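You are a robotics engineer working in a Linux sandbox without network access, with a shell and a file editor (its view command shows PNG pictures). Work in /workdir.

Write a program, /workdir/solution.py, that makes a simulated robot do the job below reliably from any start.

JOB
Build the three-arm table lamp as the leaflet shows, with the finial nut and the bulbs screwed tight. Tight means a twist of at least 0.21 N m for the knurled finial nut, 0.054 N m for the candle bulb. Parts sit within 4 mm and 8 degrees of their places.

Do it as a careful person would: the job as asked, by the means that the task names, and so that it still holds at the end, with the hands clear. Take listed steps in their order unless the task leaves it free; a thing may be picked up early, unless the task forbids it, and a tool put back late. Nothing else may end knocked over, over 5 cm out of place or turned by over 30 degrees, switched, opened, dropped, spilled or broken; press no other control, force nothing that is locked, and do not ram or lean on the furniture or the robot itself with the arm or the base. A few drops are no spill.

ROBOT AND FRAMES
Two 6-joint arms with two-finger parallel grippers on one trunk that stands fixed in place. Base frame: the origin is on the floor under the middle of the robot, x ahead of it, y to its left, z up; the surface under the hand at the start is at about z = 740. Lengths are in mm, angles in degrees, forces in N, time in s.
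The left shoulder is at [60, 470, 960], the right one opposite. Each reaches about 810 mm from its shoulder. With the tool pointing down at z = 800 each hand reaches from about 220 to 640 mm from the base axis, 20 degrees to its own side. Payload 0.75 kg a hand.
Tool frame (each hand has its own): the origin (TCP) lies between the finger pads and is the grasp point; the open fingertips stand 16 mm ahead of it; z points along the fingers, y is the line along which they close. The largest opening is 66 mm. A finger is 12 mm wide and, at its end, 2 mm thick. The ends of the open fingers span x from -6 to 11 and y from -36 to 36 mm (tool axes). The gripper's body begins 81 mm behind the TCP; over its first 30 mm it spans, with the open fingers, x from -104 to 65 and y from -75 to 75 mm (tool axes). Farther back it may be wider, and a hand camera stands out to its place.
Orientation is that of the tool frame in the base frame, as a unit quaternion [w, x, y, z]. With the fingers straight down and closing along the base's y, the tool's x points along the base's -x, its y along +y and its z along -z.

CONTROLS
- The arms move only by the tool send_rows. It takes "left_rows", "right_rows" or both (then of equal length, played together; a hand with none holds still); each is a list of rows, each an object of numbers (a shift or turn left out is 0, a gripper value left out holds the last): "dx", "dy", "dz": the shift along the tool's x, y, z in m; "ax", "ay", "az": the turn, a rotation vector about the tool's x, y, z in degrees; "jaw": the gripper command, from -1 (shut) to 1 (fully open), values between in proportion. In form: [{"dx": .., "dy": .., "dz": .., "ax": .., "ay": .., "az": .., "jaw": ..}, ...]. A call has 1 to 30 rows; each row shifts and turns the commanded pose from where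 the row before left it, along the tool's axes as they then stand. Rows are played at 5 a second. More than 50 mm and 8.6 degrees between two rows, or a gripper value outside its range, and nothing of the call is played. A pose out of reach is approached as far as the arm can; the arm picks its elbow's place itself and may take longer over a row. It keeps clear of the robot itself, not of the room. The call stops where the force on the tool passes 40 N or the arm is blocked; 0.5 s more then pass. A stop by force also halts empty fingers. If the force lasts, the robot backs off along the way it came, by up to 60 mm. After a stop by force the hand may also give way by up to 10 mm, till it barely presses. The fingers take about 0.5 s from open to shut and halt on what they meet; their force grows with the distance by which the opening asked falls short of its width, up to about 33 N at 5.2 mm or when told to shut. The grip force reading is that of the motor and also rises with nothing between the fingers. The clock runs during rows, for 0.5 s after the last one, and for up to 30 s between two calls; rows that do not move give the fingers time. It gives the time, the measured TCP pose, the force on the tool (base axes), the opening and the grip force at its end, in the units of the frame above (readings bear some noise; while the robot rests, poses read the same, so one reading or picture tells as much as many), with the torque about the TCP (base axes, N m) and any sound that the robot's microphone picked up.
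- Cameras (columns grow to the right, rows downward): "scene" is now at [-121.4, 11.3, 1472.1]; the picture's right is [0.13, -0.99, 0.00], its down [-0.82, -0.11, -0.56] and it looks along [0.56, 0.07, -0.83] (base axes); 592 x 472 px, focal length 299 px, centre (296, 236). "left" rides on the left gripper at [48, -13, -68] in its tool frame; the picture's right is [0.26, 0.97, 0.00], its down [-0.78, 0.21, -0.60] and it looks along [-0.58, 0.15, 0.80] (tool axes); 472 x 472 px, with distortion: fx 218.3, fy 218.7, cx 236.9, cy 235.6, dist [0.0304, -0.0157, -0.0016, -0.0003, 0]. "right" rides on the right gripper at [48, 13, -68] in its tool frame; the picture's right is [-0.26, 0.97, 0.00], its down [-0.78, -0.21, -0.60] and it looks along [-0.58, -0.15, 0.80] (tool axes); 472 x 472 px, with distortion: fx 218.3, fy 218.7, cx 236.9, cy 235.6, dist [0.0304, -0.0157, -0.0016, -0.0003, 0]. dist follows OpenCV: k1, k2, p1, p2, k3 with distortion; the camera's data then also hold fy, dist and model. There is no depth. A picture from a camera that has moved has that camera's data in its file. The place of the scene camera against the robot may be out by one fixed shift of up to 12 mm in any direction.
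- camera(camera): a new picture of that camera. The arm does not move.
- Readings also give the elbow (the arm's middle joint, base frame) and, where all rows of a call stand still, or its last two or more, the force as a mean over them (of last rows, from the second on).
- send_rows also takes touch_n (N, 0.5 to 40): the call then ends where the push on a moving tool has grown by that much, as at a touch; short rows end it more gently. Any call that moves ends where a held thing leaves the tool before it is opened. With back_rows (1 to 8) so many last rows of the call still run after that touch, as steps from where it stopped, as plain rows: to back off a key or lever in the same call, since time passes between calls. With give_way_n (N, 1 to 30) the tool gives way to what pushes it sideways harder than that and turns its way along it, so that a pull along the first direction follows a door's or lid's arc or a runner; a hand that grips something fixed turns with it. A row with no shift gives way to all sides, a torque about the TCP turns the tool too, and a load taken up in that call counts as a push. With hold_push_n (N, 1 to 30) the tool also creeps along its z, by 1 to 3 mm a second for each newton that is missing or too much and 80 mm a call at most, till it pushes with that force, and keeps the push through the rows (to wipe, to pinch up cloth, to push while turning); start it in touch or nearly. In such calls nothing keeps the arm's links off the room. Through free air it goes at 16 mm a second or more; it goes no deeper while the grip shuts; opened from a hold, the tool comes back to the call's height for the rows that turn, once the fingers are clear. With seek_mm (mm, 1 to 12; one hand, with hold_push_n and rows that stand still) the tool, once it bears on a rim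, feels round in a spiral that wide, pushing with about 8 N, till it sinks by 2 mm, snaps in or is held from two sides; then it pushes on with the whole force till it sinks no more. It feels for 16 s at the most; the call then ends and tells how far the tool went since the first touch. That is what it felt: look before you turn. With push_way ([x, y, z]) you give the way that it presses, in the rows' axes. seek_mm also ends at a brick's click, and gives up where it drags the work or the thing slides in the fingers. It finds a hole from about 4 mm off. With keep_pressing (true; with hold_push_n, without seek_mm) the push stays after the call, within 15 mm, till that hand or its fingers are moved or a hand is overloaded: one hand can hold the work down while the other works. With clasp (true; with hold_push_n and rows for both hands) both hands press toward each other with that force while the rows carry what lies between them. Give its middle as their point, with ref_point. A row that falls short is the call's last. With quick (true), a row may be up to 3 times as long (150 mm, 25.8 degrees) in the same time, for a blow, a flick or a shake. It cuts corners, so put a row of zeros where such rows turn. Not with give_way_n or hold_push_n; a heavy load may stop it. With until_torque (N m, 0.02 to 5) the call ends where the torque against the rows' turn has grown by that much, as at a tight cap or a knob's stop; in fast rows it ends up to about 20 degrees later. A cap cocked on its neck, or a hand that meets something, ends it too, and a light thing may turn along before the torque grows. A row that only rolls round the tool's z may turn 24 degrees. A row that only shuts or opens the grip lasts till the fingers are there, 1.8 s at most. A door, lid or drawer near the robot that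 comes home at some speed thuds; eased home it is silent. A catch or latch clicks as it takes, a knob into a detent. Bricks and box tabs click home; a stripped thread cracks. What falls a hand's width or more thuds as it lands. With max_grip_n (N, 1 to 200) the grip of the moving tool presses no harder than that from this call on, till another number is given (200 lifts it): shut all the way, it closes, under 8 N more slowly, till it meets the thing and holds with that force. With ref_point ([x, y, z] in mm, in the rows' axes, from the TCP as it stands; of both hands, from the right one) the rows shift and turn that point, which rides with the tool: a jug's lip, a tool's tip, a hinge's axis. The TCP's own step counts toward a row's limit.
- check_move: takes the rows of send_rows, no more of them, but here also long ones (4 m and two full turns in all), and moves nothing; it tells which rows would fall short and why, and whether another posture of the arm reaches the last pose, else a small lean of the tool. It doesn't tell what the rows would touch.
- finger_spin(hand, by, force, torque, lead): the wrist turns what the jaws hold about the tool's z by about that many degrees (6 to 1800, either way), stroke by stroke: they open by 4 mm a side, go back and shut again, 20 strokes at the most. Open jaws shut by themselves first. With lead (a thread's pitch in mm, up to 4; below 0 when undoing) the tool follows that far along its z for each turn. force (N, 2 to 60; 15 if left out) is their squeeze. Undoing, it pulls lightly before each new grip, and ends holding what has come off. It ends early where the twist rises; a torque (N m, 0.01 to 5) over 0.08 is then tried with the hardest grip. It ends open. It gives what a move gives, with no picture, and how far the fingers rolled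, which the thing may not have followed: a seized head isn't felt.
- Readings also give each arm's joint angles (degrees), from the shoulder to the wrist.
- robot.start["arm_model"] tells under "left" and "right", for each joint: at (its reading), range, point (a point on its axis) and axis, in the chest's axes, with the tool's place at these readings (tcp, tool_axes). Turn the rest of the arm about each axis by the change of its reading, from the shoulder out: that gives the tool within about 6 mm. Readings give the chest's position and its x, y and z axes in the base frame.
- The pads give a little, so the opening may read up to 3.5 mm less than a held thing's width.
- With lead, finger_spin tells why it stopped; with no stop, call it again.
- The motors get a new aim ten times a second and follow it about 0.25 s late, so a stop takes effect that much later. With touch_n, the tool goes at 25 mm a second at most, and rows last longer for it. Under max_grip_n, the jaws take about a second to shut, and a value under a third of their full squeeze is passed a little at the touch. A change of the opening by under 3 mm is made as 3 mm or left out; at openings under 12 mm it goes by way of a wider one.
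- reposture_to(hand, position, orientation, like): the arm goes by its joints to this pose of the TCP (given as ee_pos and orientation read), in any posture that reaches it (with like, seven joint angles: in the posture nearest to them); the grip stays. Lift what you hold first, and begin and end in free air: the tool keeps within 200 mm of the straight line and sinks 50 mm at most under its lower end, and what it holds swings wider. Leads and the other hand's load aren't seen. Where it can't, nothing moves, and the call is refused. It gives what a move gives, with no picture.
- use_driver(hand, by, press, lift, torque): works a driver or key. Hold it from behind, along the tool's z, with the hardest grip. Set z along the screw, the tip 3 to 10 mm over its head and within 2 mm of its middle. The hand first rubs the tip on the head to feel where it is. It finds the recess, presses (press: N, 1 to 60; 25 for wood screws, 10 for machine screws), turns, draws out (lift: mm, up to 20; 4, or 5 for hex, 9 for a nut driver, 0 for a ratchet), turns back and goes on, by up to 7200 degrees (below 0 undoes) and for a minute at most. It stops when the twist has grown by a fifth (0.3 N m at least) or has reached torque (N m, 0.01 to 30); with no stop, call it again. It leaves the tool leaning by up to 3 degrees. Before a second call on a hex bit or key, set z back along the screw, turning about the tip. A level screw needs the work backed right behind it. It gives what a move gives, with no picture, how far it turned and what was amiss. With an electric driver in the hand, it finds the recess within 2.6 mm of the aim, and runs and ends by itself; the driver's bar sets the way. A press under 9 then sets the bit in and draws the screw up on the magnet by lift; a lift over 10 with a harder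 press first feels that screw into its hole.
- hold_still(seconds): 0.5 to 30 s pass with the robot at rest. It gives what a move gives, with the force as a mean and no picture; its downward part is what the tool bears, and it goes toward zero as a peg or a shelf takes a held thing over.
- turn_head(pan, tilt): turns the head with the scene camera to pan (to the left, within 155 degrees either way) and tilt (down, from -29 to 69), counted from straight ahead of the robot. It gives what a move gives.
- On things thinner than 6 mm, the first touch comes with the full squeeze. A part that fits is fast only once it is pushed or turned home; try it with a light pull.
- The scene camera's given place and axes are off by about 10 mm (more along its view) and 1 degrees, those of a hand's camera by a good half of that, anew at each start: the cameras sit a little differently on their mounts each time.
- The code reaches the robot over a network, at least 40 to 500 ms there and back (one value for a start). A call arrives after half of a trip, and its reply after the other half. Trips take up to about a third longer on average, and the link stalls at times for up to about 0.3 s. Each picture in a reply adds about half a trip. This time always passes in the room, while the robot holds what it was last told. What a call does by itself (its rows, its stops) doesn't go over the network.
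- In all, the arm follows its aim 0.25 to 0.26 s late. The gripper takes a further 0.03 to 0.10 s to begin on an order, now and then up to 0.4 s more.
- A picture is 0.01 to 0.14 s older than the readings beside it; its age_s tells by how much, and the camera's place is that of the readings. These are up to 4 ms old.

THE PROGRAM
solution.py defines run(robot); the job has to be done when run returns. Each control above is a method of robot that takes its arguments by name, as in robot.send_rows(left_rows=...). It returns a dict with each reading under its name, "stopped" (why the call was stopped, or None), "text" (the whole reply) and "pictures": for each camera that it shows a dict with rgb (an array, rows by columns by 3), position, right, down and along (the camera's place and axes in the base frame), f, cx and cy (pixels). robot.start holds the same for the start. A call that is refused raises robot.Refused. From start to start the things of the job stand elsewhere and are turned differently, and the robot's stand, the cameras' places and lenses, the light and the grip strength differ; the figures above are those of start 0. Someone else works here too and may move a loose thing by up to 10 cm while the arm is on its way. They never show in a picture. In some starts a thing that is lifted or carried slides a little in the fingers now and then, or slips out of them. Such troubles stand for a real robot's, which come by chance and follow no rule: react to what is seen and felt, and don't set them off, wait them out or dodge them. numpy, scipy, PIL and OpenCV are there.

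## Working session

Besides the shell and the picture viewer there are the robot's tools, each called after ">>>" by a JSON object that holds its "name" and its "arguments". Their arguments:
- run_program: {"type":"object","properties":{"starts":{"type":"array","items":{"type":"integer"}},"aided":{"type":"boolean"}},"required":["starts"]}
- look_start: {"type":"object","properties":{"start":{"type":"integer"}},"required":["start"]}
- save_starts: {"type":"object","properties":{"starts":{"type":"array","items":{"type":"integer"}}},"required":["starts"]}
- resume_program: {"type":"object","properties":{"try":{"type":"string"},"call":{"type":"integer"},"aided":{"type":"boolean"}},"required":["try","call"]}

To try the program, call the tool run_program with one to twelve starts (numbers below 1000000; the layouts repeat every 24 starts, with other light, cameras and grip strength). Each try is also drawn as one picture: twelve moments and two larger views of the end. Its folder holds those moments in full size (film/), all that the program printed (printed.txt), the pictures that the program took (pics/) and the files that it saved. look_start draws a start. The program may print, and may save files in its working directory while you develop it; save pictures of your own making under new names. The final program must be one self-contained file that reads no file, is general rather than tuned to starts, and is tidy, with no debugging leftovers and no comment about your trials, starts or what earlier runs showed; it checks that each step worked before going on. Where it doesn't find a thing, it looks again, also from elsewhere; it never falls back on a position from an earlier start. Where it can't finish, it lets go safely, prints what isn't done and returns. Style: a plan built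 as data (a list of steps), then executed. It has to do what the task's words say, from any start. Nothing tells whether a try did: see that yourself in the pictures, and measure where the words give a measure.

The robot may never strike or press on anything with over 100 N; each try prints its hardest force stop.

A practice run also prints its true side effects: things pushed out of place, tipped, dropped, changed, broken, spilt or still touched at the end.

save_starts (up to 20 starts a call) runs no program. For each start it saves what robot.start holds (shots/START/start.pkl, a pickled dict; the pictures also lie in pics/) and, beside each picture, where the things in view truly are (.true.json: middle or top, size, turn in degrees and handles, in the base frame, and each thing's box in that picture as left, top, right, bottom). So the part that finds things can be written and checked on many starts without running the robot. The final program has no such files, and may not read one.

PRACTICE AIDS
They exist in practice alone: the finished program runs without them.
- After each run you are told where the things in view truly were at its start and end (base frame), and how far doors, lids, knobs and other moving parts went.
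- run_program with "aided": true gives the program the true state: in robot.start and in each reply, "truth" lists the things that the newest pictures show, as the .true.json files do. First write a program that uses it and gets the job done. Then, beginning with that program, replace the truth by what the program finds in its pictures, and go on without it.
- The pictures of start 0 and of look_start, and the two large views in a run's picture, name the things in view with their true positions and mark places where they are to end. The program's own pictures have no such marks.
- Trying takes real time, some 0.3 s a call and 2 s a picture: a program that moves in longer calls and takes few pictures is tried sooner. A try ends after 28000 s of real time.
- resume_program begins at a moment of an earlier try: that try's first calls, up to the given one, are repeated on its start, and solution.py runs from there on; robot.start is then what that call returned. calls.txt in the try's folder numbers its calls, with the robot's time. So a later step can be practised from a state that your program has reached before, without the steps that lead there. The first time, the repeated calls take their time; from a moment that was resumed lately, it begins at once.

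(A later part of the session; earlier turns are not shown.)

```bash
cd /workdir/dev; wc -l src/*; cat src/00_head* src/10_geometry* src/20_arm* src/25_shapes*
```

```text
    21 src/00_head.py
    67 src/10_geometry.py
    85 src/20_arm.py
   273 src/25_shapes.py
    87 src/30_view.py
   119 src/35_calibrate.py
   163 src/40_fit.py
   153 src/42_find.py
   144 src/45_room.py
   142 src/50_hand.py
   165 src/55_grasp.py
   293 src/60_planner.py
   551 src/70_job.py
  2263 total
"""Builds the three-arm table lamp.  Lengths are in mm, angles in degrees, poses are 4x4 matrices."""
import functools
import itertools
import math
from collections import Counter
from dataclasses import dataclass, replace

import cv2
import numpy as np
from scipy import ndimage
from scipy.spatial import ConvexHull, cKDTree
from scipy.spatial.transform import Rotation

cv2.setNumThreads(1)
X, Y, Z = 0, 1, 2
UP = np.array([0.0, 0.0, 1.0])


class Trouble(Exception):
    """A step did not work as meant."""


# ------------------------------------------------------------------ geometry

def spin(axis, degrees):
    """The pose (or poses) turned about one of the axes."""
    angle = np.radians(degrees)
    T = np.tile(np.eye(4), np.shape(angle) + (1, 1))
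    i, j = (axis + 1) % 3, (axis + 2) % 3
    T[..., i, i] = T[..., j, j] = np.cos(angle)
    T[..., j, i], T[..., i, j] = np.sin(angle), -np.sin(angle)
    return T


def shift(x, y=None, z=None):
    """The pose (or poses) shifted by a vector, or by three numbers."""
    vector = np.asarray(x, float) if y is None else np.stack(np.broadcast_arrays(x, y, z), -1)
    T = np.tile(np.eye(4), vector.shape[:-1] + (1, 1))
    T[..., :3, 3] = vector
    return T


def turned_about(centre, degrees):
    """The motion (or motions) about the upright line through a point."""
    return shift(centre) @ spin(Z, degrees) @ shift(-centre)


def from_step(step):
    """The pose for six numbers: a shift and a rotation vector."""
    step = np.asarray(step, float)
    T = shift(step[..., :3])
    T[..., :3, :3] = Rotation.from_rotvec(step[..., 3:].reshape(-1, 3), degrees=True).as_matrix().reshape(T[..., :3, :3].shape)
    return T


def to_step(T):
    return np.concatenate([T[..., :3, 3], Rotation.from_matrix(T[..., :3, :3]).as_rotvec(degrees=True)], -1)


def inverse(T):
    return np.linalg.inv(T)


def carried(T, points):
    """Points of a frame, as seen from outside it."""
    return np.asarray(points, float) @ np.swapaxes(T[..., :3, :3], -1, -2) + (
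        T[..., None, :3, 3] if np.ndim(points) > 1 else T[..., :3, 3])


def length(vector):
    return np.linalg.norm(vector, axis=-1)


def unit(vector):
    return np.asarray(vector, float) / np.maximum(length(vector), 1e-9)[..., None]


def angle_between(a, b):
    return np.degrees(np.arccos(np.clip(np.sum(unit(a) * unit(b), -1), -1, 1)))


def bearing(vector):
    return np.degrees(np.arctan2(vector[..., Y], vector[..., X]))


def wrapped(degrees, period=360.0):
    return (degrees + period / 2) % period - period / 2


# ------------------------------------------------------------------ the arms

UPPER_ARM, FOREARM, HAND, CRANK = 305.94, 300.0, 199.7, 11.31
JOINT_RANGE = np.array([[-100, -70, 22, -150, 12, -168], [110, 66, 170, 150, 121, 168]], float)
FLANGE_TO_TOOL = shift(HAND, 0, 0) @ spin(Y, 90)

# A finger's cross sections in the tool frame: z, x from and to, y from and to beyond half the opening.
FINGER = np.array([[16.3, -1.5, 8.4, 0, 2.1], [0, -6.5, 12, 1, 7.5], [-20, -13.8, 16.2, 3.1, 17.4],
                   [-40, -21.6, 21, 5.4, 24.2], [-50, -26, 28.5, 6, 25.5], [-80, -28, 29, 6, 27]])


def finger_walls(upper, lower):
    """The planes round the finger between two cross sections, as normals and offsets."""
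    slope = (upper - lower)[1:] / (upper[0] - lower[0])
    normals = np.array([[-1, 0, slope[0]], [1, 0, -slope[1]], [0, -1, slope[2]], [0, 1, -slope[3]], UP, -UP])
    offsets = np.r_[upper[1:] * [-1, 1, -1, 1] + normals[:4, Z] * upper[0], upper[0], -lower[0]]
    return normals, offsets


FINGER_WALLS = [finger_walls(*pair) for pair in zip(FINGER, FINGER[1:])]


class Arm:
    """One arm's kinematics.  The motors' readings are off; `errors` holds what the calibration found."""

    # Spread of the errors: six joint offsets, the camera's shift and turn, the arm's shift and lean on its stand.
    SPREAD = np.array([2, 0.5, 0.5, 4, 4, 4, 6, 6, 6, 0.35, 0.35, 0.35, 2.5, 2.5, 2.5, 0.35, 0.35])

    def __init__(self, side):
        self.side = side
        mirror = 1 if side == "right" else -1
        self.shoulder = np.array([60.0, -470.0 * mirror, 960.0])
        self.signs = np.array([mirror, 1, 1, mirror, 1, mirror])
        self.given_mount = shift(47.6, 12.7 * mirror, -67.6) @ spin(Z, 15 * mirror) @ spin(Y, -36.8) @ spin(Z, 90)
        self.errors, self.balance = np.zeros(len(self.SPREAD)), np.ones(3, np.float32)
        self.level = np.eye(4)

    def links(self, joints):
        """Frames of the shoulder, elbow, wrist and tool at these joint angles."""
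        a = np.moveaxis(np.asarray(joints, float) * self.signs, -1, 0)
        shoulder = shift(self.shoulder) @ spin(Z, a[0]) @ spin(Y, a[1] + CRANK)
        elbow = shoulder @ shift(0, 0, UPPER_ARM) @ spin(Y, a[2] - CRANK - 90)
        wrist = elbow @ shift(FOREARM, 0, 0) @ spin(X, a[3])
        return shoulder, elbow, wrist, wrist @ spin(Y, a[4]) @ spin(X, a[5]) @ FLANGE_TO_TOOL

    def forward(self, joints):
        return self.links(joints)[3]

    def backward(self, T):
        """Joint angles for tool poses, wrist bent downward; NaN where they are out of reach."""
        wrist = T[..., :3, 3] - HAND * T[..., :3, Z] - self.shoulder
        span = length(wrist)
        with np.errstate(invalid="ignore"):
            rise = np.degrees(np.arccos((UPPER_ARM ** 2 + span ** 2 - FOREARM ** 2) / (2 * UPPER_ARM * span)))
            bend = np.degrees(np.arccos((UPPER_ARM ** 2 + FOREARM ** 2 - span ** 2) / (2 * UPPER_ARM * FOREARM)))
        q1, q2, q3 = bearing(wrist), angle_between(wrist, UP) - rise - CRANK, 180 - bend + CRANK
        M = spin(Y, 90 - q2 - q3) @ spin(Z, -q1) @ T @ spin(Y, -90)
        q4, q6 = np.arctan2(M[..., 1, 0], -M[..., 2, 0]), np.arctan2(M[..., 0, 1], M[..., 0, 2])
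        q5 = np.arccos(np.clip(M[..., 0, 0], -1, 1))
        return np.stack([q1, q2, q3, *np.degrees([q4, q5, q6])], -1) * self.signs

    def stand(self, errors):
        """Takes poses from where the arm believes them to where they are."""
        lean = spin(X, errors[..., 15]) @ spin(Y, errors[..., 16])
        return self.level @ shift(self.shoulder + errors[..., 12:15]) @ lean @ shift(-self.shoulder)

    def tool(self, joints):
        """Where the tool truly is at these readings."""
        return self.stand(self.errors) @ self.forward(joints + self.errors[:6])

    def joints_for(self, T):
        """The readings at which the tool truly has these poses; NaN beyond the joints' range."""
        joints = self.backward(inverse(self.stand(self.errors)) @ T) - self.errors[:6]
        fits = ((joints >= JOINT_RANGE[0]) & (joints <= JOINT_RANGE[1])).all(-1)
        return np.where(fits[..., None], joints, np.nan)

    def mount(self, errors):
        """The camera's pose in the tool frame."""
        askew = spin(X, errors[..., 9]) @ spin(Y, errors[..., 10]) @ spin(Z, errors[..., 11])
        return shift(errors[..., 6:9]) @ self.given_mount @ askew

    def camera(self, joints, errors):
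        return self.stand(errors) @ self.forward(joints + errors[..., :6]) @ self.mount(errors)


# ------------------------------------------------------------------ shapes of the parts

NOTHING, BRASS, BLUE, PINK, WHITE, BLACK, STEEL, WOOD, FELT, CLOTH, STUFFS = range(11)
MAT_TOP, TABLE_TOP = 749.0, 740.0
HOLE, SOCKET = 18.0, 82.0       # from the rod to an arm's peg, and from there to its socket
WORK_SPACE = (190, -600), (810, 660)


class Lathe:
    """A turned body about z.  Its outline is a list of (radius, height), from the bottom round the outside."""

    def __init__(self, stuff, outline, at=(0, 0, 0)):
        self.stuff, self.outline, self.at = stuff, np.array(outline, float), np.array(at, float)
        self.low = self.outline[:, 1].min() - 1
        corners = np.round((self.outline - [0, self.low]) * 4 * 16 - 8).astype(np.int32)
        self.section = np.zeros(tuple(corners.max(0)[::-1] // 16 + 4), np.uint8)
        cv2.fillPoly(self.section, [corners], 1, shift=4)
        self.filled = np.maximum.accumulate(self.section[:, ::-1], 1)[:, ::-1]
        self.runs = np.roll(self.outline, -1, 0) - self.outline
        self.sharp = angle_between(self.runs, np.roll(self.runs, 1, 0)) > 40

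    def cell(self, points):
        points = points - self.at
        return (np.clip((points[..., Z] - self.low) * 4, 0, self.section.shape[0] - 1).astype(int),
                np.minimum(np.hypot(points[..., X], points[..., Y]) * 4, self.section.shape[1] - 1).astype(int))

    def holds(self, points):
        return self.section[self.cell(points)] > 0

    def wraps(self, points):
        return self.filled[self.cell(points)] > 0

    def along_outline(self, spacing):
        """Radius, height and the outline's direction at evenly spaced places."""
        reach = np.r_[0, np.cumsum(length(self.runs))]
        at = np.arange(spacing / 2, reach[-1], spacing)
        run = np.searchsorted(reach, at) - 1
        way = unit(self.runs)[run]
        return *(self.outline[run] + way * (at - reach[run])[:, None]).T, way

    def ring(self, radius, height, angle):
        return np.stack(np.broadcast_arrays(radius * np.cos(angle), radius * np.sin(angle), height), -1) + self.at

    def edges(self, eye, spacing):
        """Points on the lines that may show from this eye, and the lines' directions."""
        eye = eye - self.at
        radius, height, way = self.along_outline(spacing)
        with np.errstate(all="ignore"):
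            grazing = (radius + way[:, 0] * (eye[Z] - height) / way[:, 1]) / np.hypot(eye[X], eye[Y])
        rim = (np.abs(grazing) < 1) & (radius > 0.5)
        lines = []
        for side in (-1, 1):
            angle = math.atan2(eye[Y], eye[X]) + side * np.arccos(grazing[rim])
            lines.append((self.ring(radius[rim], height[rim], angle), self.ring(*way[rim].T, angle) - self.at))
        for k in np.flatnonzero(self.outline[:, 0] > 0):
            radius, height = self.outline[k]
            angle = np.linspace(0, 2 * np.pi, max(10, int(2 * np.pi * radius / spacing)), endpoint=False)
            if not self.sharp[k]:
                outward = eye[X] * np.cos(angle) + eye[Y] * np.sin(angle) - radius
                before, after = (outward * run[1] - (eye[Z] - height) * run[0] for run in self.runs[[k - 1, k]])
                angle = angle[before * after < 0]
            lines.append((self.ring(radius, height, angle), self.ring(1, 0, angle + np.pi / 2) - self.at))
        return lines

    def skin(self, spacing):
        radius, height, _ = self.along_outline(spacing)
        return np.vstack([self.ring(r, h, np.linspace(0, 2 * np.pi, int(2 * np.pi * r / spacing) + 1, endpoint=False))
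                          for r, h in [*zip(radius, height), *self.outline[self.sharp]]])


class Block:
    """A box between two corners; of NOTHING, it is a hole in what was listed before it."""

    def __init__(self, stuff, low, high, turn=0.0):
        self.stuff, self.box, self.turn = stuff, np.array([low, high], float), spin(Z, turn)[:3, :3]

    def holds(self, points):
        points = points @ self.turn
        return ((points >= self.box[0]) & (points <= self.box[1])).all(-1)

    wraps = holds

    def edges(self, eye, spacing):
        lines = []
        for axis, one, other in itertools.product(range(3), (0, 1), (0, 1)):
            count = max(3, int((self.box[1, axis] - self.box[0, axis]) / spacing))
            points = np.linspace(*self.box, 2 * count + 1)[1::2]
            points[:, axis - 1], points[:, axis - 2] = self.box[one, axis - 1], self.box[other, axis - 2]
            lines.append((points @ self.turn.T, np.tile(self.turn[:, axis], (count, 1))))
        return lines

    def skin(self, spacing):
        spans = [np.linspace(low, high, int((high - low) / spacing) + 2) for low, high in self.box.T]
        points = np.stack(np.meshgrid(*spans), -1).reshape(-1, 3)
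        return points[((points == self.box[0]) | (points == self.box[1])).any(1)] @ self.turn.T


class Tube:
    """A round bar that is bent in the plane of x and z, along a list of (x, z)."""

    def __init__(self, stuff, radius, bends):
        self.stuff, self.radius, self.bends = stuff, radius, np.insert(np.array(bends, float), Y, 0, 1)
        self.core = self.middle(2.0)[0]

    def middle(self, spacing):
        runs = np.diff(self.bends, axis=0)
        reach = np.r_[0, np.cumsum(length(runs))]
        at = np.arange(spacing / 2, reach[-1], spacing)
        run = np.searchsorted(reach, at) - 1
        return self.bends[run] + unit(runs)[run] * (at - reach[run])[:, None], unit(runs)[run]

    def holds(self, points):
        held = np.abs(points[..., Y]) < self.radius
        near = points[held]
        squares = np.sum(near ** 2, 1)[:, None] - 2 * near @ self.core.T + np.sum(self.core ** 2, 1)
        held[held] = (squares < self.radius ** 2).any(1)
        return held

    wraps = holds

    def edges(self, eye, spacing):
        points, way = self.middle(spacing)
        across = unit(np.cross(way, eye - points)) * self.radius
        return [(points + across, way), (points - across, way)]

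    def skin(self, spacing):
        points, way = self.middle(spacing)
        ways = [np.cross(way, [0, 1, 0]), np.array([0, 1.0, 0])]
        return np.vstack([points + self.radius * (ways[0] * math.cos(a) + ways[1] * math.sin(a))
                          for a in np.arange(8) * np.pi / 4])


class Shape:
    """A part's shape, made of bodies."""

    def __init__(self, *bodies):
        self.bodies = bodies
        self.skin = np.vstack([body.skin(2.5) for body in bodies if body.stuff])
        self.box = np.array([self.skin.min(0) - 0.05, self.skin.max(0) + 0.05])
        self.middle, self.reach = self.box.mean(0), length(self.box[1] - self.box[0]) / 2
        self.stuff = max(bodies, key=lambda body: len(body.skin(4))).stuff

    def stuff_at(self, points):
        stuff = np.zeros(points.shape[:-1], np.uint8)
        for body in self.bodies:
            stuff[body.holds(points)] = body.stuff
        return stuff

    def wraps(self, points):
        """Whether the points lie in the shape or in one of its hollows."""
        return np.any([body.wraps(points) for body in self.bodies if body.stuff], 0)

    def meets(self, eye, targets):
        """What the lines from the eye through the targets meet first, and at what distance."""
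        ways = unit(targets - eye)
        with np.errstate(all="ignore"):
            walls = (self.box[:, None] - eye) / ways
        first, last = np.maximum(walls.min(0).max(1), 0), walls.max(0).min(1)
        stuff, distance = np.zeros(len(ways), np.uint8), np.full(len(ways), np.inf)
        crossing = np.flatnonzero(first < last)
        if len(crossing):
            steps = np.linspace(first[crossing], last[crossing], min(90, int((last - first).max() / 0.9) + 2), axis=1)
            met = self.stuff_at(eye + ways[crossing, None] * steps[..., None])
            hit = (np.arange(len(crossing)), (met > 0).argmax(1))
            stuff[crossing], distance[crossing] = met[hit], np.where(met[hit] > 0, steps[hit], np.inf)
        return stuff, distance

    def edges(self, eye, spacing):
        """The lines that show from this eye: points, the way across each line, and the stuff on either side."""
        points, ways = map(np.vstack, zip(*[line for body in self.bodies for line in body.edges(eye, spacing)]))
        sight = unit(points - eye)
        across = np.cross(sight, ways)
        plain = length(across) > 0.2
        points, across = points[plain], unit(across[plain])
        stuff, distance = self.meets(eye, np.vstack([points - 0.7 * across, points + 0.7 * across]))
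        stuff, behind = stuff.reshape(2, -1).T, distance.reshape(2, -1).T - length(points - eye)[:, None]
        shown = (behind.max(1) > -1.5) & (behind.min(1) < 4) & ((behind.min(1) > -4) | (behind.max(1) > 4))
        return points[shown], across[shown], stuff[shown]


def bored(bore, *outline):
    """An outline closed through a bore of this radius."""
    return [(bore, outline[0][1]), *outline, (bore, outline[-1][1])]


SHAPES = {
    "foot": Shape(Lathe(WHITE, bored(0, (66, 0), (66.1, 16.7), (62, 19), (36, 20))),
                  Lathe(BRASS, bored(0, (36, 20), (34, 24.8), (20.9, 30), (18, 36))),
                  Lathe(STEEL, bored(0, (3.8, 36), (3.8, 159.4), (1.5, 160)))),
    "stem": Shape(Lathe(BRASS, bored(4.2, (16, 0), (17.3, 2.7), (13.9, 6.4), (18.3, 9), (20.2, 13.4), (20.7, 18.8),
                                     (18.3, 24.9), (12.3, 31.1), (14, 33.9), (13.1, 36)))),
    "bead": Shape(Lathe(BLUE, bored(4.2, (10, 0), (13, 1), (16.8, 4.6), (19.3, 9.6), (20.3, 15), (19.3, 20.4),
                                    (16.8, 25.4), (13, 29), (10, 30))),
                  *[Lathe(BLACK, bored(0, (4.2, z), (4.2, z + 1.5))) for z in (0, 28.5)]),
    "hub": Shape(Lathe(BRASS, bored(4.1, (20.5, 0), (27.7, 5.3), (27.8, 25.2), (25.7, 26))),
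                 *[Block(NOTHING, (13.9, -4.1, 4), (22.1, 4.1, 26), turn) for turn in (0, 120, 240)]),
    "arm": Shape(Block(BRASS, (-3.85, -3.85, -19.3), (3.85, 3.85, 0)), Block(BRASS, (-5, -5.5, 0), (11.4, 5.5, 7)),
                 Block(BRASS, (-2.5, -2.5, -20.8), (2.5, 2.5, -19.3)),
                 Tube(BRASS, 3.3, [(11.4, 3.4), (21.2, 3.2), (29.5, -4.5), (35.6, -17.2), (45, -27.2), (61.3, -29.3),
                                   (75, -22.8), (81.4, -10), (82, -2.8)]),
                 Lathe(BRASS, bored(0, (4, -2.9), (15.7, 7.2), (15.7, 10)), (SOCKET, 0, 0)),
                 Lathe(BLACK, [(0, 10), (10.2, 10), (10.1, 44.2), (7.1, 44.2), (7.1, 31), (0, 31)], (SOCKET, 0, 0))),
    "cover": Shape(Lathe(BRASS, bored(4.2, (23.5, 0), (23.5, 7.8), (18.4, 12.2), (10, 13.6), (5, 14)))),
    "nut": Shape(Lathe(BRASS, bored(0, (14.1, 0), (14.1, 11.5), (6.8, 14.5), (9.4, 20.3), (1.5, 32.5)))),
    "pan": Shape(Lathe(BRASS, [(11, 0), (25.6, 0), (29.1, 1.5), (29.1, 11.4), (25.8, 11.4), (25.8, 3.3), (11, 3.3)])),
    "sleeve": Shape(Lathe(WHITE, bored(11, (14.5, 0), (14.5, 28)))),
    "bulb": Shape(Lathe(STEEL, bored(0, (3, 0), (5.8, 3.2), (6, 14.4))),
                  Lathe(WHITE, bored(0, (9.2, 14.4), (15.8, 28.3), (16.9, 36.3), (16, 45.5), (11.7, 57.4), (5.9, 66.8),
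                                     (1.8, 70.4)))),
    "shade": Shape(Lathe(PINK, [(19.3, 0), (21.3, 0), (25.8, 11.9), (27.4, 28), (26.5, 52.2), (29, 67.4), (26.6, 67.4),
                                (24.1, 52.2), (24.9, 28), (23.2, 11.9)])),
    "rack": Shape(Block(WOOD, (-11, -11, 0), (11, 11, 45)), Block(WOOD, (53, -9, 0), (69, 9, 14)),
                  Lathe(WOOD, bored(6.2, (16, 0), (16, 16)), (170.3, 10.2, 0))),
}

# How many of each there are, and the tilts at which they can come to rest.
COUNTS = dict(foot=1, stem=1, bead=1, hub=1, arm=3, cover=1, nut=1, pan=3, sleeve=3, bulb=3, shade=3)
RESTS = dict(foot=[0], stem=[0, 70, 115, 180], bead=[0, 90], hub=[0, 90, 180], arm=[0, 72, -72, 99, -99], cover=[0, 180],
             nut=[0, 115], pan=[0, 180], sleeve=[0, 90], bulb=[0, 72, 100], shade=[0, 88, 180])
RACK_TOP = 796.0


def resting(kind, tilt):
    """The pose of a part that rests at this tilt, with its middle over the origin.  An arm falls sideways."""
    shape = SHAPES[kind]
    pose = (spin(Y, -4.5) @ spin(X, tilt) if kind == "arm" and tilt else spin(Y, tilt)) @ shift(-shape.middle)
    return shift(0, 0, -carried(pose, shape.skin)[:, Z].min()) @ pose


@dataclass(eq=False)
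class Part:
    kind: str
    seat: np.ndarray        # its pose on its host
    host: object = None     # the part it is mounted on, the hand that holds it, or None if it lies loose
    support: float = 0.0    # how well the pictures bore it out when it was found
    lost: bool = False
    fallen: bool = False    # an arm that has to be taken from its side
    twist: float = 0.0      # the most it has been tightened with, in N m
    tight: bool = False

    @property
    def shape(self):
        return SHAPES[self.kind]

    @property
    def pose(self):
        return self.seat if self.host is None else self.host.pose @ self.seat

    @property
    def middle(self):
        return carried(self.pose, self.shape.middle)

    @property
    def skin(self):
        return carried(self.pose, self.shape.skin)

    @property
    def seat_skin(self):
        return carried(self.seat, self.shape.skin[::7])

    def put(self, pose, host):
        self.seat, self.host = pose if host is None else inverse(host.pose) @ pose, host

    def move(self, motion):
        self.put(motion @ self.pose, self.host)

    def overlaps(self, other):
        """Whether the two could not both be there."""
        if length(self.middle - other.middle) > self.shape.reach + other.shape.reach:
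            return False
        return any(np.mean(b.shape.wraps(carried(inverse(b.pose), a.skin[::5]))) > 0.15
                   for a, b in ((self, other), (other, self)))
```

```bash
cd /workdir/dev; cat src/45_room* src/50_hand*
```

```text
# ------------------------------------------------------------------ keeping clear of things

def corners_of(low, high):
    return np.array(list(itertools.product(*zip(low, high))), float)


# The hand behind its fingers, as boxes in the tool frame: rail, body, camera and the housing opposite it.
HAND_BOXES = np.array([[(-30, -75, -112), (30, 75, -80)], [(-36, -33, -200), (36, 33, -80)],
                       [(30, -28, -92), (65, 28, -63)], [(-115, -26, -150), (-36, 26, -80)]], float)
HAND_CORNERS = np.vstack([corners_of(*box) for box in HAND_BOXES])
FINGER_CORNERS = np.vstack([corners_of((x0, y0, z), (x1, y1, z)) for z, x0, x1, y0, y1 in FINGER])
FINGER_PLANES = np.unique(ConvexHull(FINGER_CORNERS).equations.round(4), axis=0).astype(np.float32)
BODY_ALLOWANCE, LINK_RADIUS = 2.0, 45.0


def hand_gap(local, opening):
    """How far points of the tool frame are from the hand, at least."""
    local = local.astype(np.float32)
    mirrored = np.stack([local[..., X], np.abs(local[..., Y]) - opening / 2, local[..., Z]])
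    gap = (np.tensordot(FINGER_PLANES[:, :3], mirrored, 1).T + FINGER_PLANES[:, 3]).T.max(0)
    for low, high in HAND_BOXES.astype(np.float32):
        beyond = [np.maximum(low[k] - local[..., k], local[..., k] - high[k]) for k in range(3)]
        gap = np.minimum(gap, np.maximum.reduce(beyond) - BODY_ALLOWANCE)
    return gap


def hand_corners(opening):
    finger = FINGER_CORNERS + [0, opening / 2, 0]
    return np.vstack([finger, finger * [1, -1, 1], HAND_CORNERS + [0, 0, BODY_ALLOWANCE]])


class Obstacles:
    """Points that a hand has to keep away from, sorted into cells."""

    CELL, FAR = 14.0, 30.0

    def __init__(self, points, headroom):
        self.headroom, self.tree = headroom, cKDTree(points)
        cells = np.floor(points / self.CELL).astype(int)
        keys = (cells - cells.min(0)) @ [1, 1000, 1000000]
        order = np.argsort(keys, kind="stable")
        _, first, counts = np.unique(keys[order], return_index=True, return_counts=True)
        self.centres = (cells[order[first]] + 0.5) * self.CELL
        self.members = points[order[first[:, None] + (np.arange(28) / 28 * counts[:, None]).astype(int)]]

    def gap(self, arm, joints, opening, load=None, enough=FAR):
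        """The smallest gap at each of these postures, up to what is enough.  The load is points in the tool frame."""
        _, elbow, wrist, tool = (arm.stand(arm.errors) @ link for link in arm.links(joints + arm.errors[:6]))
        corners = carried(tool, hand_corners(opening))
        gaps = np.minimum(self.headroom(corners).min(1), enough)
        reach = enough + self.CELL * 0.87
        near = np.flatnonzero(((self.centres > corners.min((0, 1)) - reach) & (self.centres < corners.max((0, 1)) + reach)).all(1))
        back = inverse(tool)
        posture, cell = np.nonzero(hand_gap(carried(back, self.centres[near]), opening) < reach)
        if len(cell):
            np.minimum.at(gaps, posture, hand_gap(carried(back[posture], self.members[near[cell]]), opening).min(1))
        forearm = np.linspace(elbow[:, :3, 3], wrist[:, :3, 3], 8, axis=1)
        gaps = np.minimum(gaps, self.tree.query(forearm, distance_upper_bound=enough + LINK_RADIUS)[0].min(1) - LINK_RADIUS)
        if load is not None:
            points = carried(tool, load)
            gaps = np.minimum(gaps, self.headroom(points).min(1))
            gaps = np.minimum(gaps, self.tree.query(points, distance_upper_bound=enough)[0].min(1) - 2)
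        return gaps


def effort(joints, others):
    """About how far, in mm, the hand sweeps between two postures."""
    return length((joints - others) * [8, 8, 6, 2.5, 3.5, 1.5])


def stops_between(arm, ends):
    """Postures that a way between two others might go through: above each end, nearer the shoulder, and high up."""
    poses = arm.tool(ends)
    inward = unit((arm.shoulder - poses[:, :3, 3]) * [1, 1, 0])
    stops = [arm.joints_for(shift(inward * back + UP * lift) @ poses)
             for lift, back in itertools.product((0, 35, 80, 140, 200), (0, 50, 120, 200)) if lift or back]
    for step in np.random.default_rng(0).normal([0, 0, 90, 0, 0, 0], [45, 45, 35, 15, 15, 10], (25, 6)):
        stops.append(arm.joints_for(shift(poses[:, :3, 3]) @ from_step(step) @ shift(-poses[:, :3, 3]) @ poses))
    for turn, stretch in itertools.product(np.linspace(*np.sort(ends[:, 0]) + [-12, 12], 5), (-25, -5, 15)):
        stops.append([[turn, stretch, 85 - stretch, *ends[:, 3:].mean(0)], [turn, stretch, 85 - stretch, 0, 80, 0]])
    stops = np.vstack(stops)
    return stops[~np.isnan(stops).any(1)]


def plan_route(arm, start, goal, gap_at, margin=16.0):
    """The corners of a way between two postures on which `gap_at` stays above the margin, or else a smaller one."""
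    nodes, known = np.array([start, goal]), {}
    at_ends = np.maximum(gap_at(nodes), -3)

    def free(i, j):
        if (i, j) not in known:
            span = effort(nodes[i], nodes[j])
            along = np.linspace(0, span, int(span / 18) + 3)[1:-1]
            needed = np.full(len(along), margin)
            for end, index, distance in ((0, i, along), (1, j, span - along)):
                if index == end:
                    needed = np.minimum(needed, at_ends[end] - 1.5 + 0.08 * distance)
            way = nodes[i] + np.outer(along / max(span, 1e-6), nodes[j] - nodes[i])
            known[i, j] = i == j or all((gap_at(way[k::3]) >= needed[k::3]).all() for k in range(min(3, len(way))))
        return known[i, j]

    if free(0, 1):
        return nodes[1:]
    stops = stops_between(arm, nodes)
    nodes = np.vstack([nodes, stops[gap_at(stops) >= margin + 3]])
    costs = effort(nodes[2:, None], nodes[2:]) + effort(start, nodes[2:])[:, None] + effort(goal, nodes[2:])
    for i, j in np.column_stack(np.unravel_index(np.argsort(costs, None), costs.shape)) + 2:
        if len(known) > 300:
            break
        if known.get((j, 1), True) and free(0, i) and free(j, 1) and free(i, j):
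            return nodes[[i, j, 1]]
    if margin > 5:
        return plan_route(arm, start, goal, gap_at, margin / 2)
    raise Trouble("there is no free way for the arm")


class Room:
    """What stands on the table."""

    def __init__(self, mat, parts, fixed):
        self.mat, self.parts, self.fixed = mat, parts, fixed

    def headroom(self, points):
        """How far the points are from the table, the mat, the robot's platform and its mast."""
        x, y, z = np.moveaxis(points, -1, 0)
        return np.minimum.reduce([z - self.mat.floor(points), np.maximum(x - 170, z - 860), np.maximum(x - 80, abs(y) - 260)])

    def family(self, part):
        """A part with all that is mounted on it."""
        return [part] + [kin for other in self.parts if other.host is part for kin in self.family(other)]

    def of_kind(self, kind):
        return [part for part in self.parts if part.kind == kind]

    def besides(self, parts):
        return [part for part in self.parts if part not in parts and (part.kind == "foot" or not part.lost)]

    def points(self, without=()):
        return np.vstack([self.fixed] + [part.skin for part in self.besides(without)])

    def obstacles(self, without=()):
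        return Obstacles(self.points(without), self.headroom)


# ------------------------------------------------------------------ moving a hand

FULL_OPENING = 66.0
ROW_GRAIN = np.array([0.1, 0.1, 0.1, 0.01, 0.01, 0.01])     # the robot rounds its rows
JITTER = np.diag([0.07, 0.09, 0.08, 0.1, 0.1, 0.15]) ** 2 + np.outer(*[[0, 0, 0.2, 0, -0.2, 0]] * 2)   # of a stop


class Hand:
    """Drives one arm.  Its joints sag and stick, so each is aimed a little beyond where it should go."""

    def __init__(self, robot, side):
        self.robot, self.side, self.arm = robot, side, Arm(side)
        self.read(robot.start)
        self.aim = self.motors.copy()
        self.trim = np.zeros(6)                      # from the tool's reading to the camera's, which is finer
        self.way = np.zeros(6)                       # the way each joint last went
        self.lag = np.r_[np.zeros(6), np.ones(6)]    # each joint's sag, and its friction over the usual one
        self.doubt = np.diag([0.5] * 6 + [0.25] * 6) ** 2
        self.view = None                             # its camera's newest picture
        self.load = self.tracing = None              # the part it holds, and how the camera saw it in the fingers
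        self.way_out = None                          # where it can back off to from a tight place

    def read(self, reply):
        w, *vector = reply[self.side + "_orientation"]
        T = shift(reply[self.side + "_ee_pos"])
        T[:3, :3] = Rotation.from_quat([*vector, w]).as_matrix()
        self.motors = self.arm.backward(T)
        self.opening = reply[self.side + "_gripper_width"]
        self.twist = np.array(reply[self.side + "_torque"]) @ T[:3, Z]

    @property
    def joints(self):
        return self.motors + self.trim

    @property
    def pose(self):
        return self.arm.tool(self.joints)

    @property
    def camera(self):
        return self.arm.camera(self.joints, self.arm.errors)

    def trailing(self, joints):
        """The matrix that turns `lag` into how far the joints trail their aims.  The shoulder's grows with stretch."""
        stretch = length((self.arm.links(joints)[2][:3, 3] - self.arm.shoulder)[:2])
        return np.c_[np.eye(6), np.diag(self.way * [0.08, 0.0017 * stretch, 0.3, 0.1, 0.15, 0.15])]

    def learn(self):
        """Learns from how far the joints trail at a stop in free air."""
        trailing = self.trailing(self.joints)
        gain = self.doubt @ trailing.T @ inverse(trailing @ self.doubt @ trailing.T + JITTER)
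        self.lag += gain @ np.clip(self.aim - self.motors - trailing @ self.lag, -1.5, 1.5)
        self.doubt -= gain @ trailing @ self.doubt

    def unsettle(self, degrees):
        self.doubt += np.diag([degrees] * 6 + [degrees / 10] * 6) ** 2

    def look(self):
        picture = self.robot.camera(camera=self.side)["pictures"][self.side]
        camera = shift(picture["position"])
        camera[:3, :3] = Rotation.from_matrix(np.array([picture[key] for key in ("right", "down", "along")]).T).as_matrix()
        self.trim = self.arm.backward(camera @ inverse(self.arm.given_mount)) - self.motors
        self.view = View(self.arm, picture, self.joints, self.opening)
        return self.view

    def send(self, aims, opening=None, **options):
        """Plays one row for each set of joint aims, and sets the fingers during the last ones."""
        commands, rows = [self.arm.forward(self.aim)], []
        for pose in self.arm.forward(aims):
            step = np.round(to_step(inverse(commands[-1]) @ pose) / ROW_GRAIN) * ROW_GRAIN
            commands.append(commands[-1] @ from_step(step))
            rows.append(dict(zip(("dx", "dy", "dz", "ax", "ay", "az"), map(float, [*step[:3] / 1000, *step[3:]]))))
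        if opening is not None:
            rows[max(len(rows) - 4, 0)]["jaw"] = float(min(opening / FULL_OPENING * 2 - 1, 1))
        for first in range(0, len(rows), 30):
            try:
                reply = self.robot.send_rows(**{self.side + "_rows": rows[first:first + 30]}, **options)
            except self.robot.Refused as refusal:
                raise Trouble(f"a move was refused: {refusal}") from refusal
            self.read(reply)
            if reply["stopped"]:
                self.aim = self.motors.copy()
                raise Trouble(f"the {self.side} hand was stopped: {reply['stopped']}")
            self.aim = self.arm.backward(commands[:first + 31][-1])

    def follow(self, path, speed=1.0, free=True, opening=None):
        """Goes along a list of joint angles, gently at both ends.  What it misses in free air, it learns from."""
        if np.isnan(path).any():
            raise Trouble(f"the {self.side} hand can't reach there")
        path = np.vstack([self.joints, path])
        poses = self.arm.forward(path)
        steps = to_step(inverse(poses[:-1]) @ poses[1:])
        cost = np.maximum(length(steps[:, :3]) / 34, length(steps[:, 3:]) / 7) / speed + 1e-6
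        reach = np.r_[0, np.cumsum(cost)]
        count = int(reach[-1]) + 4
        pace = np.minimum(1, np.minimum(np.arange(1, count + 1) / 2, np.arange(count, 0, -1) ** 2 / 12))
        marks = np.cumsum(pace) / pace.sum() * reach[-1]
        rows = np.stack([np.interp(marks, reach, column) for column in path.T], 1)
        here, aims = path[0], []
        for row, ahead in zip([path[0], *rows], [rows[2], *rows[1:], rows[-1]]):
            self.way = np.where(np.abs(ahead - here) > 0.015, np.sign(ahead - here), self.way)
            here = np.where((row - here) * self.way > 0, row, here)
            aims.append(here - self.trim + self.trailing(here) @ self.lag)
        self.unsettle(min(0.025 + 0.03 * reach[-1] * speed, 0.4))
        self.send(np.array(aims + aims[-1:]), opening)
        if free:
            self.learn()

    def trace(self, poses, speed=0.4, free=True):
        self.follow(self.arm.joints_for(poses), speed, free)

    def glide(self, T, speed=0.4, free=True):
        """Goes straight to a pose."""
        step = to_step(inverse(self.pose) @ T)
        count = int(max(length(step[:3]) / 5, length(step[3:]) / 2)) + 1
        self.trace(self.pose @ from_step(np.outer(np.arange(1, count + 1) / count, step)), speed, free)

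    def settle(self, T):
        """Goes to a pose close by, and corrects what it misses."""
        for _ in range(3):
            if length((self.pose - T)[:3, 3]) > 1.2:
                self.glide(T, 0.2, free=False)

    def twirl(self, centre, degrees, rise=0.0, speed=0.8, free=False):
        """Turns about the upright line through a point, rising by so much."""
        shares = np.linspace(0, 1, int(abs(degrees) / 4) + 2)[1:]
        self.trace(shift(0, 0, rise * shares) @ turned_about(centre, degrees * shares) @ self.pose, speed, free)

    def swing(self, corners, opening=None):
        """Goes by the joints through a list of postures."""
        legs = [np.linspace(a, b, 20)[1:] for a, b in zip([self.joints, *corners], corners)]
        self.follow(np.vstack(legs), opening=opening)

    def open(self, opening):
        self.unsettle(0.08)
        self.send(np.tile(self.aim, (3, 1)), opening)

    def shut(self, force):
        self.unsettle(0.08)
        self.send(np.tile(self.aim, (3, 1)), 0, max_grip_n=force)
```

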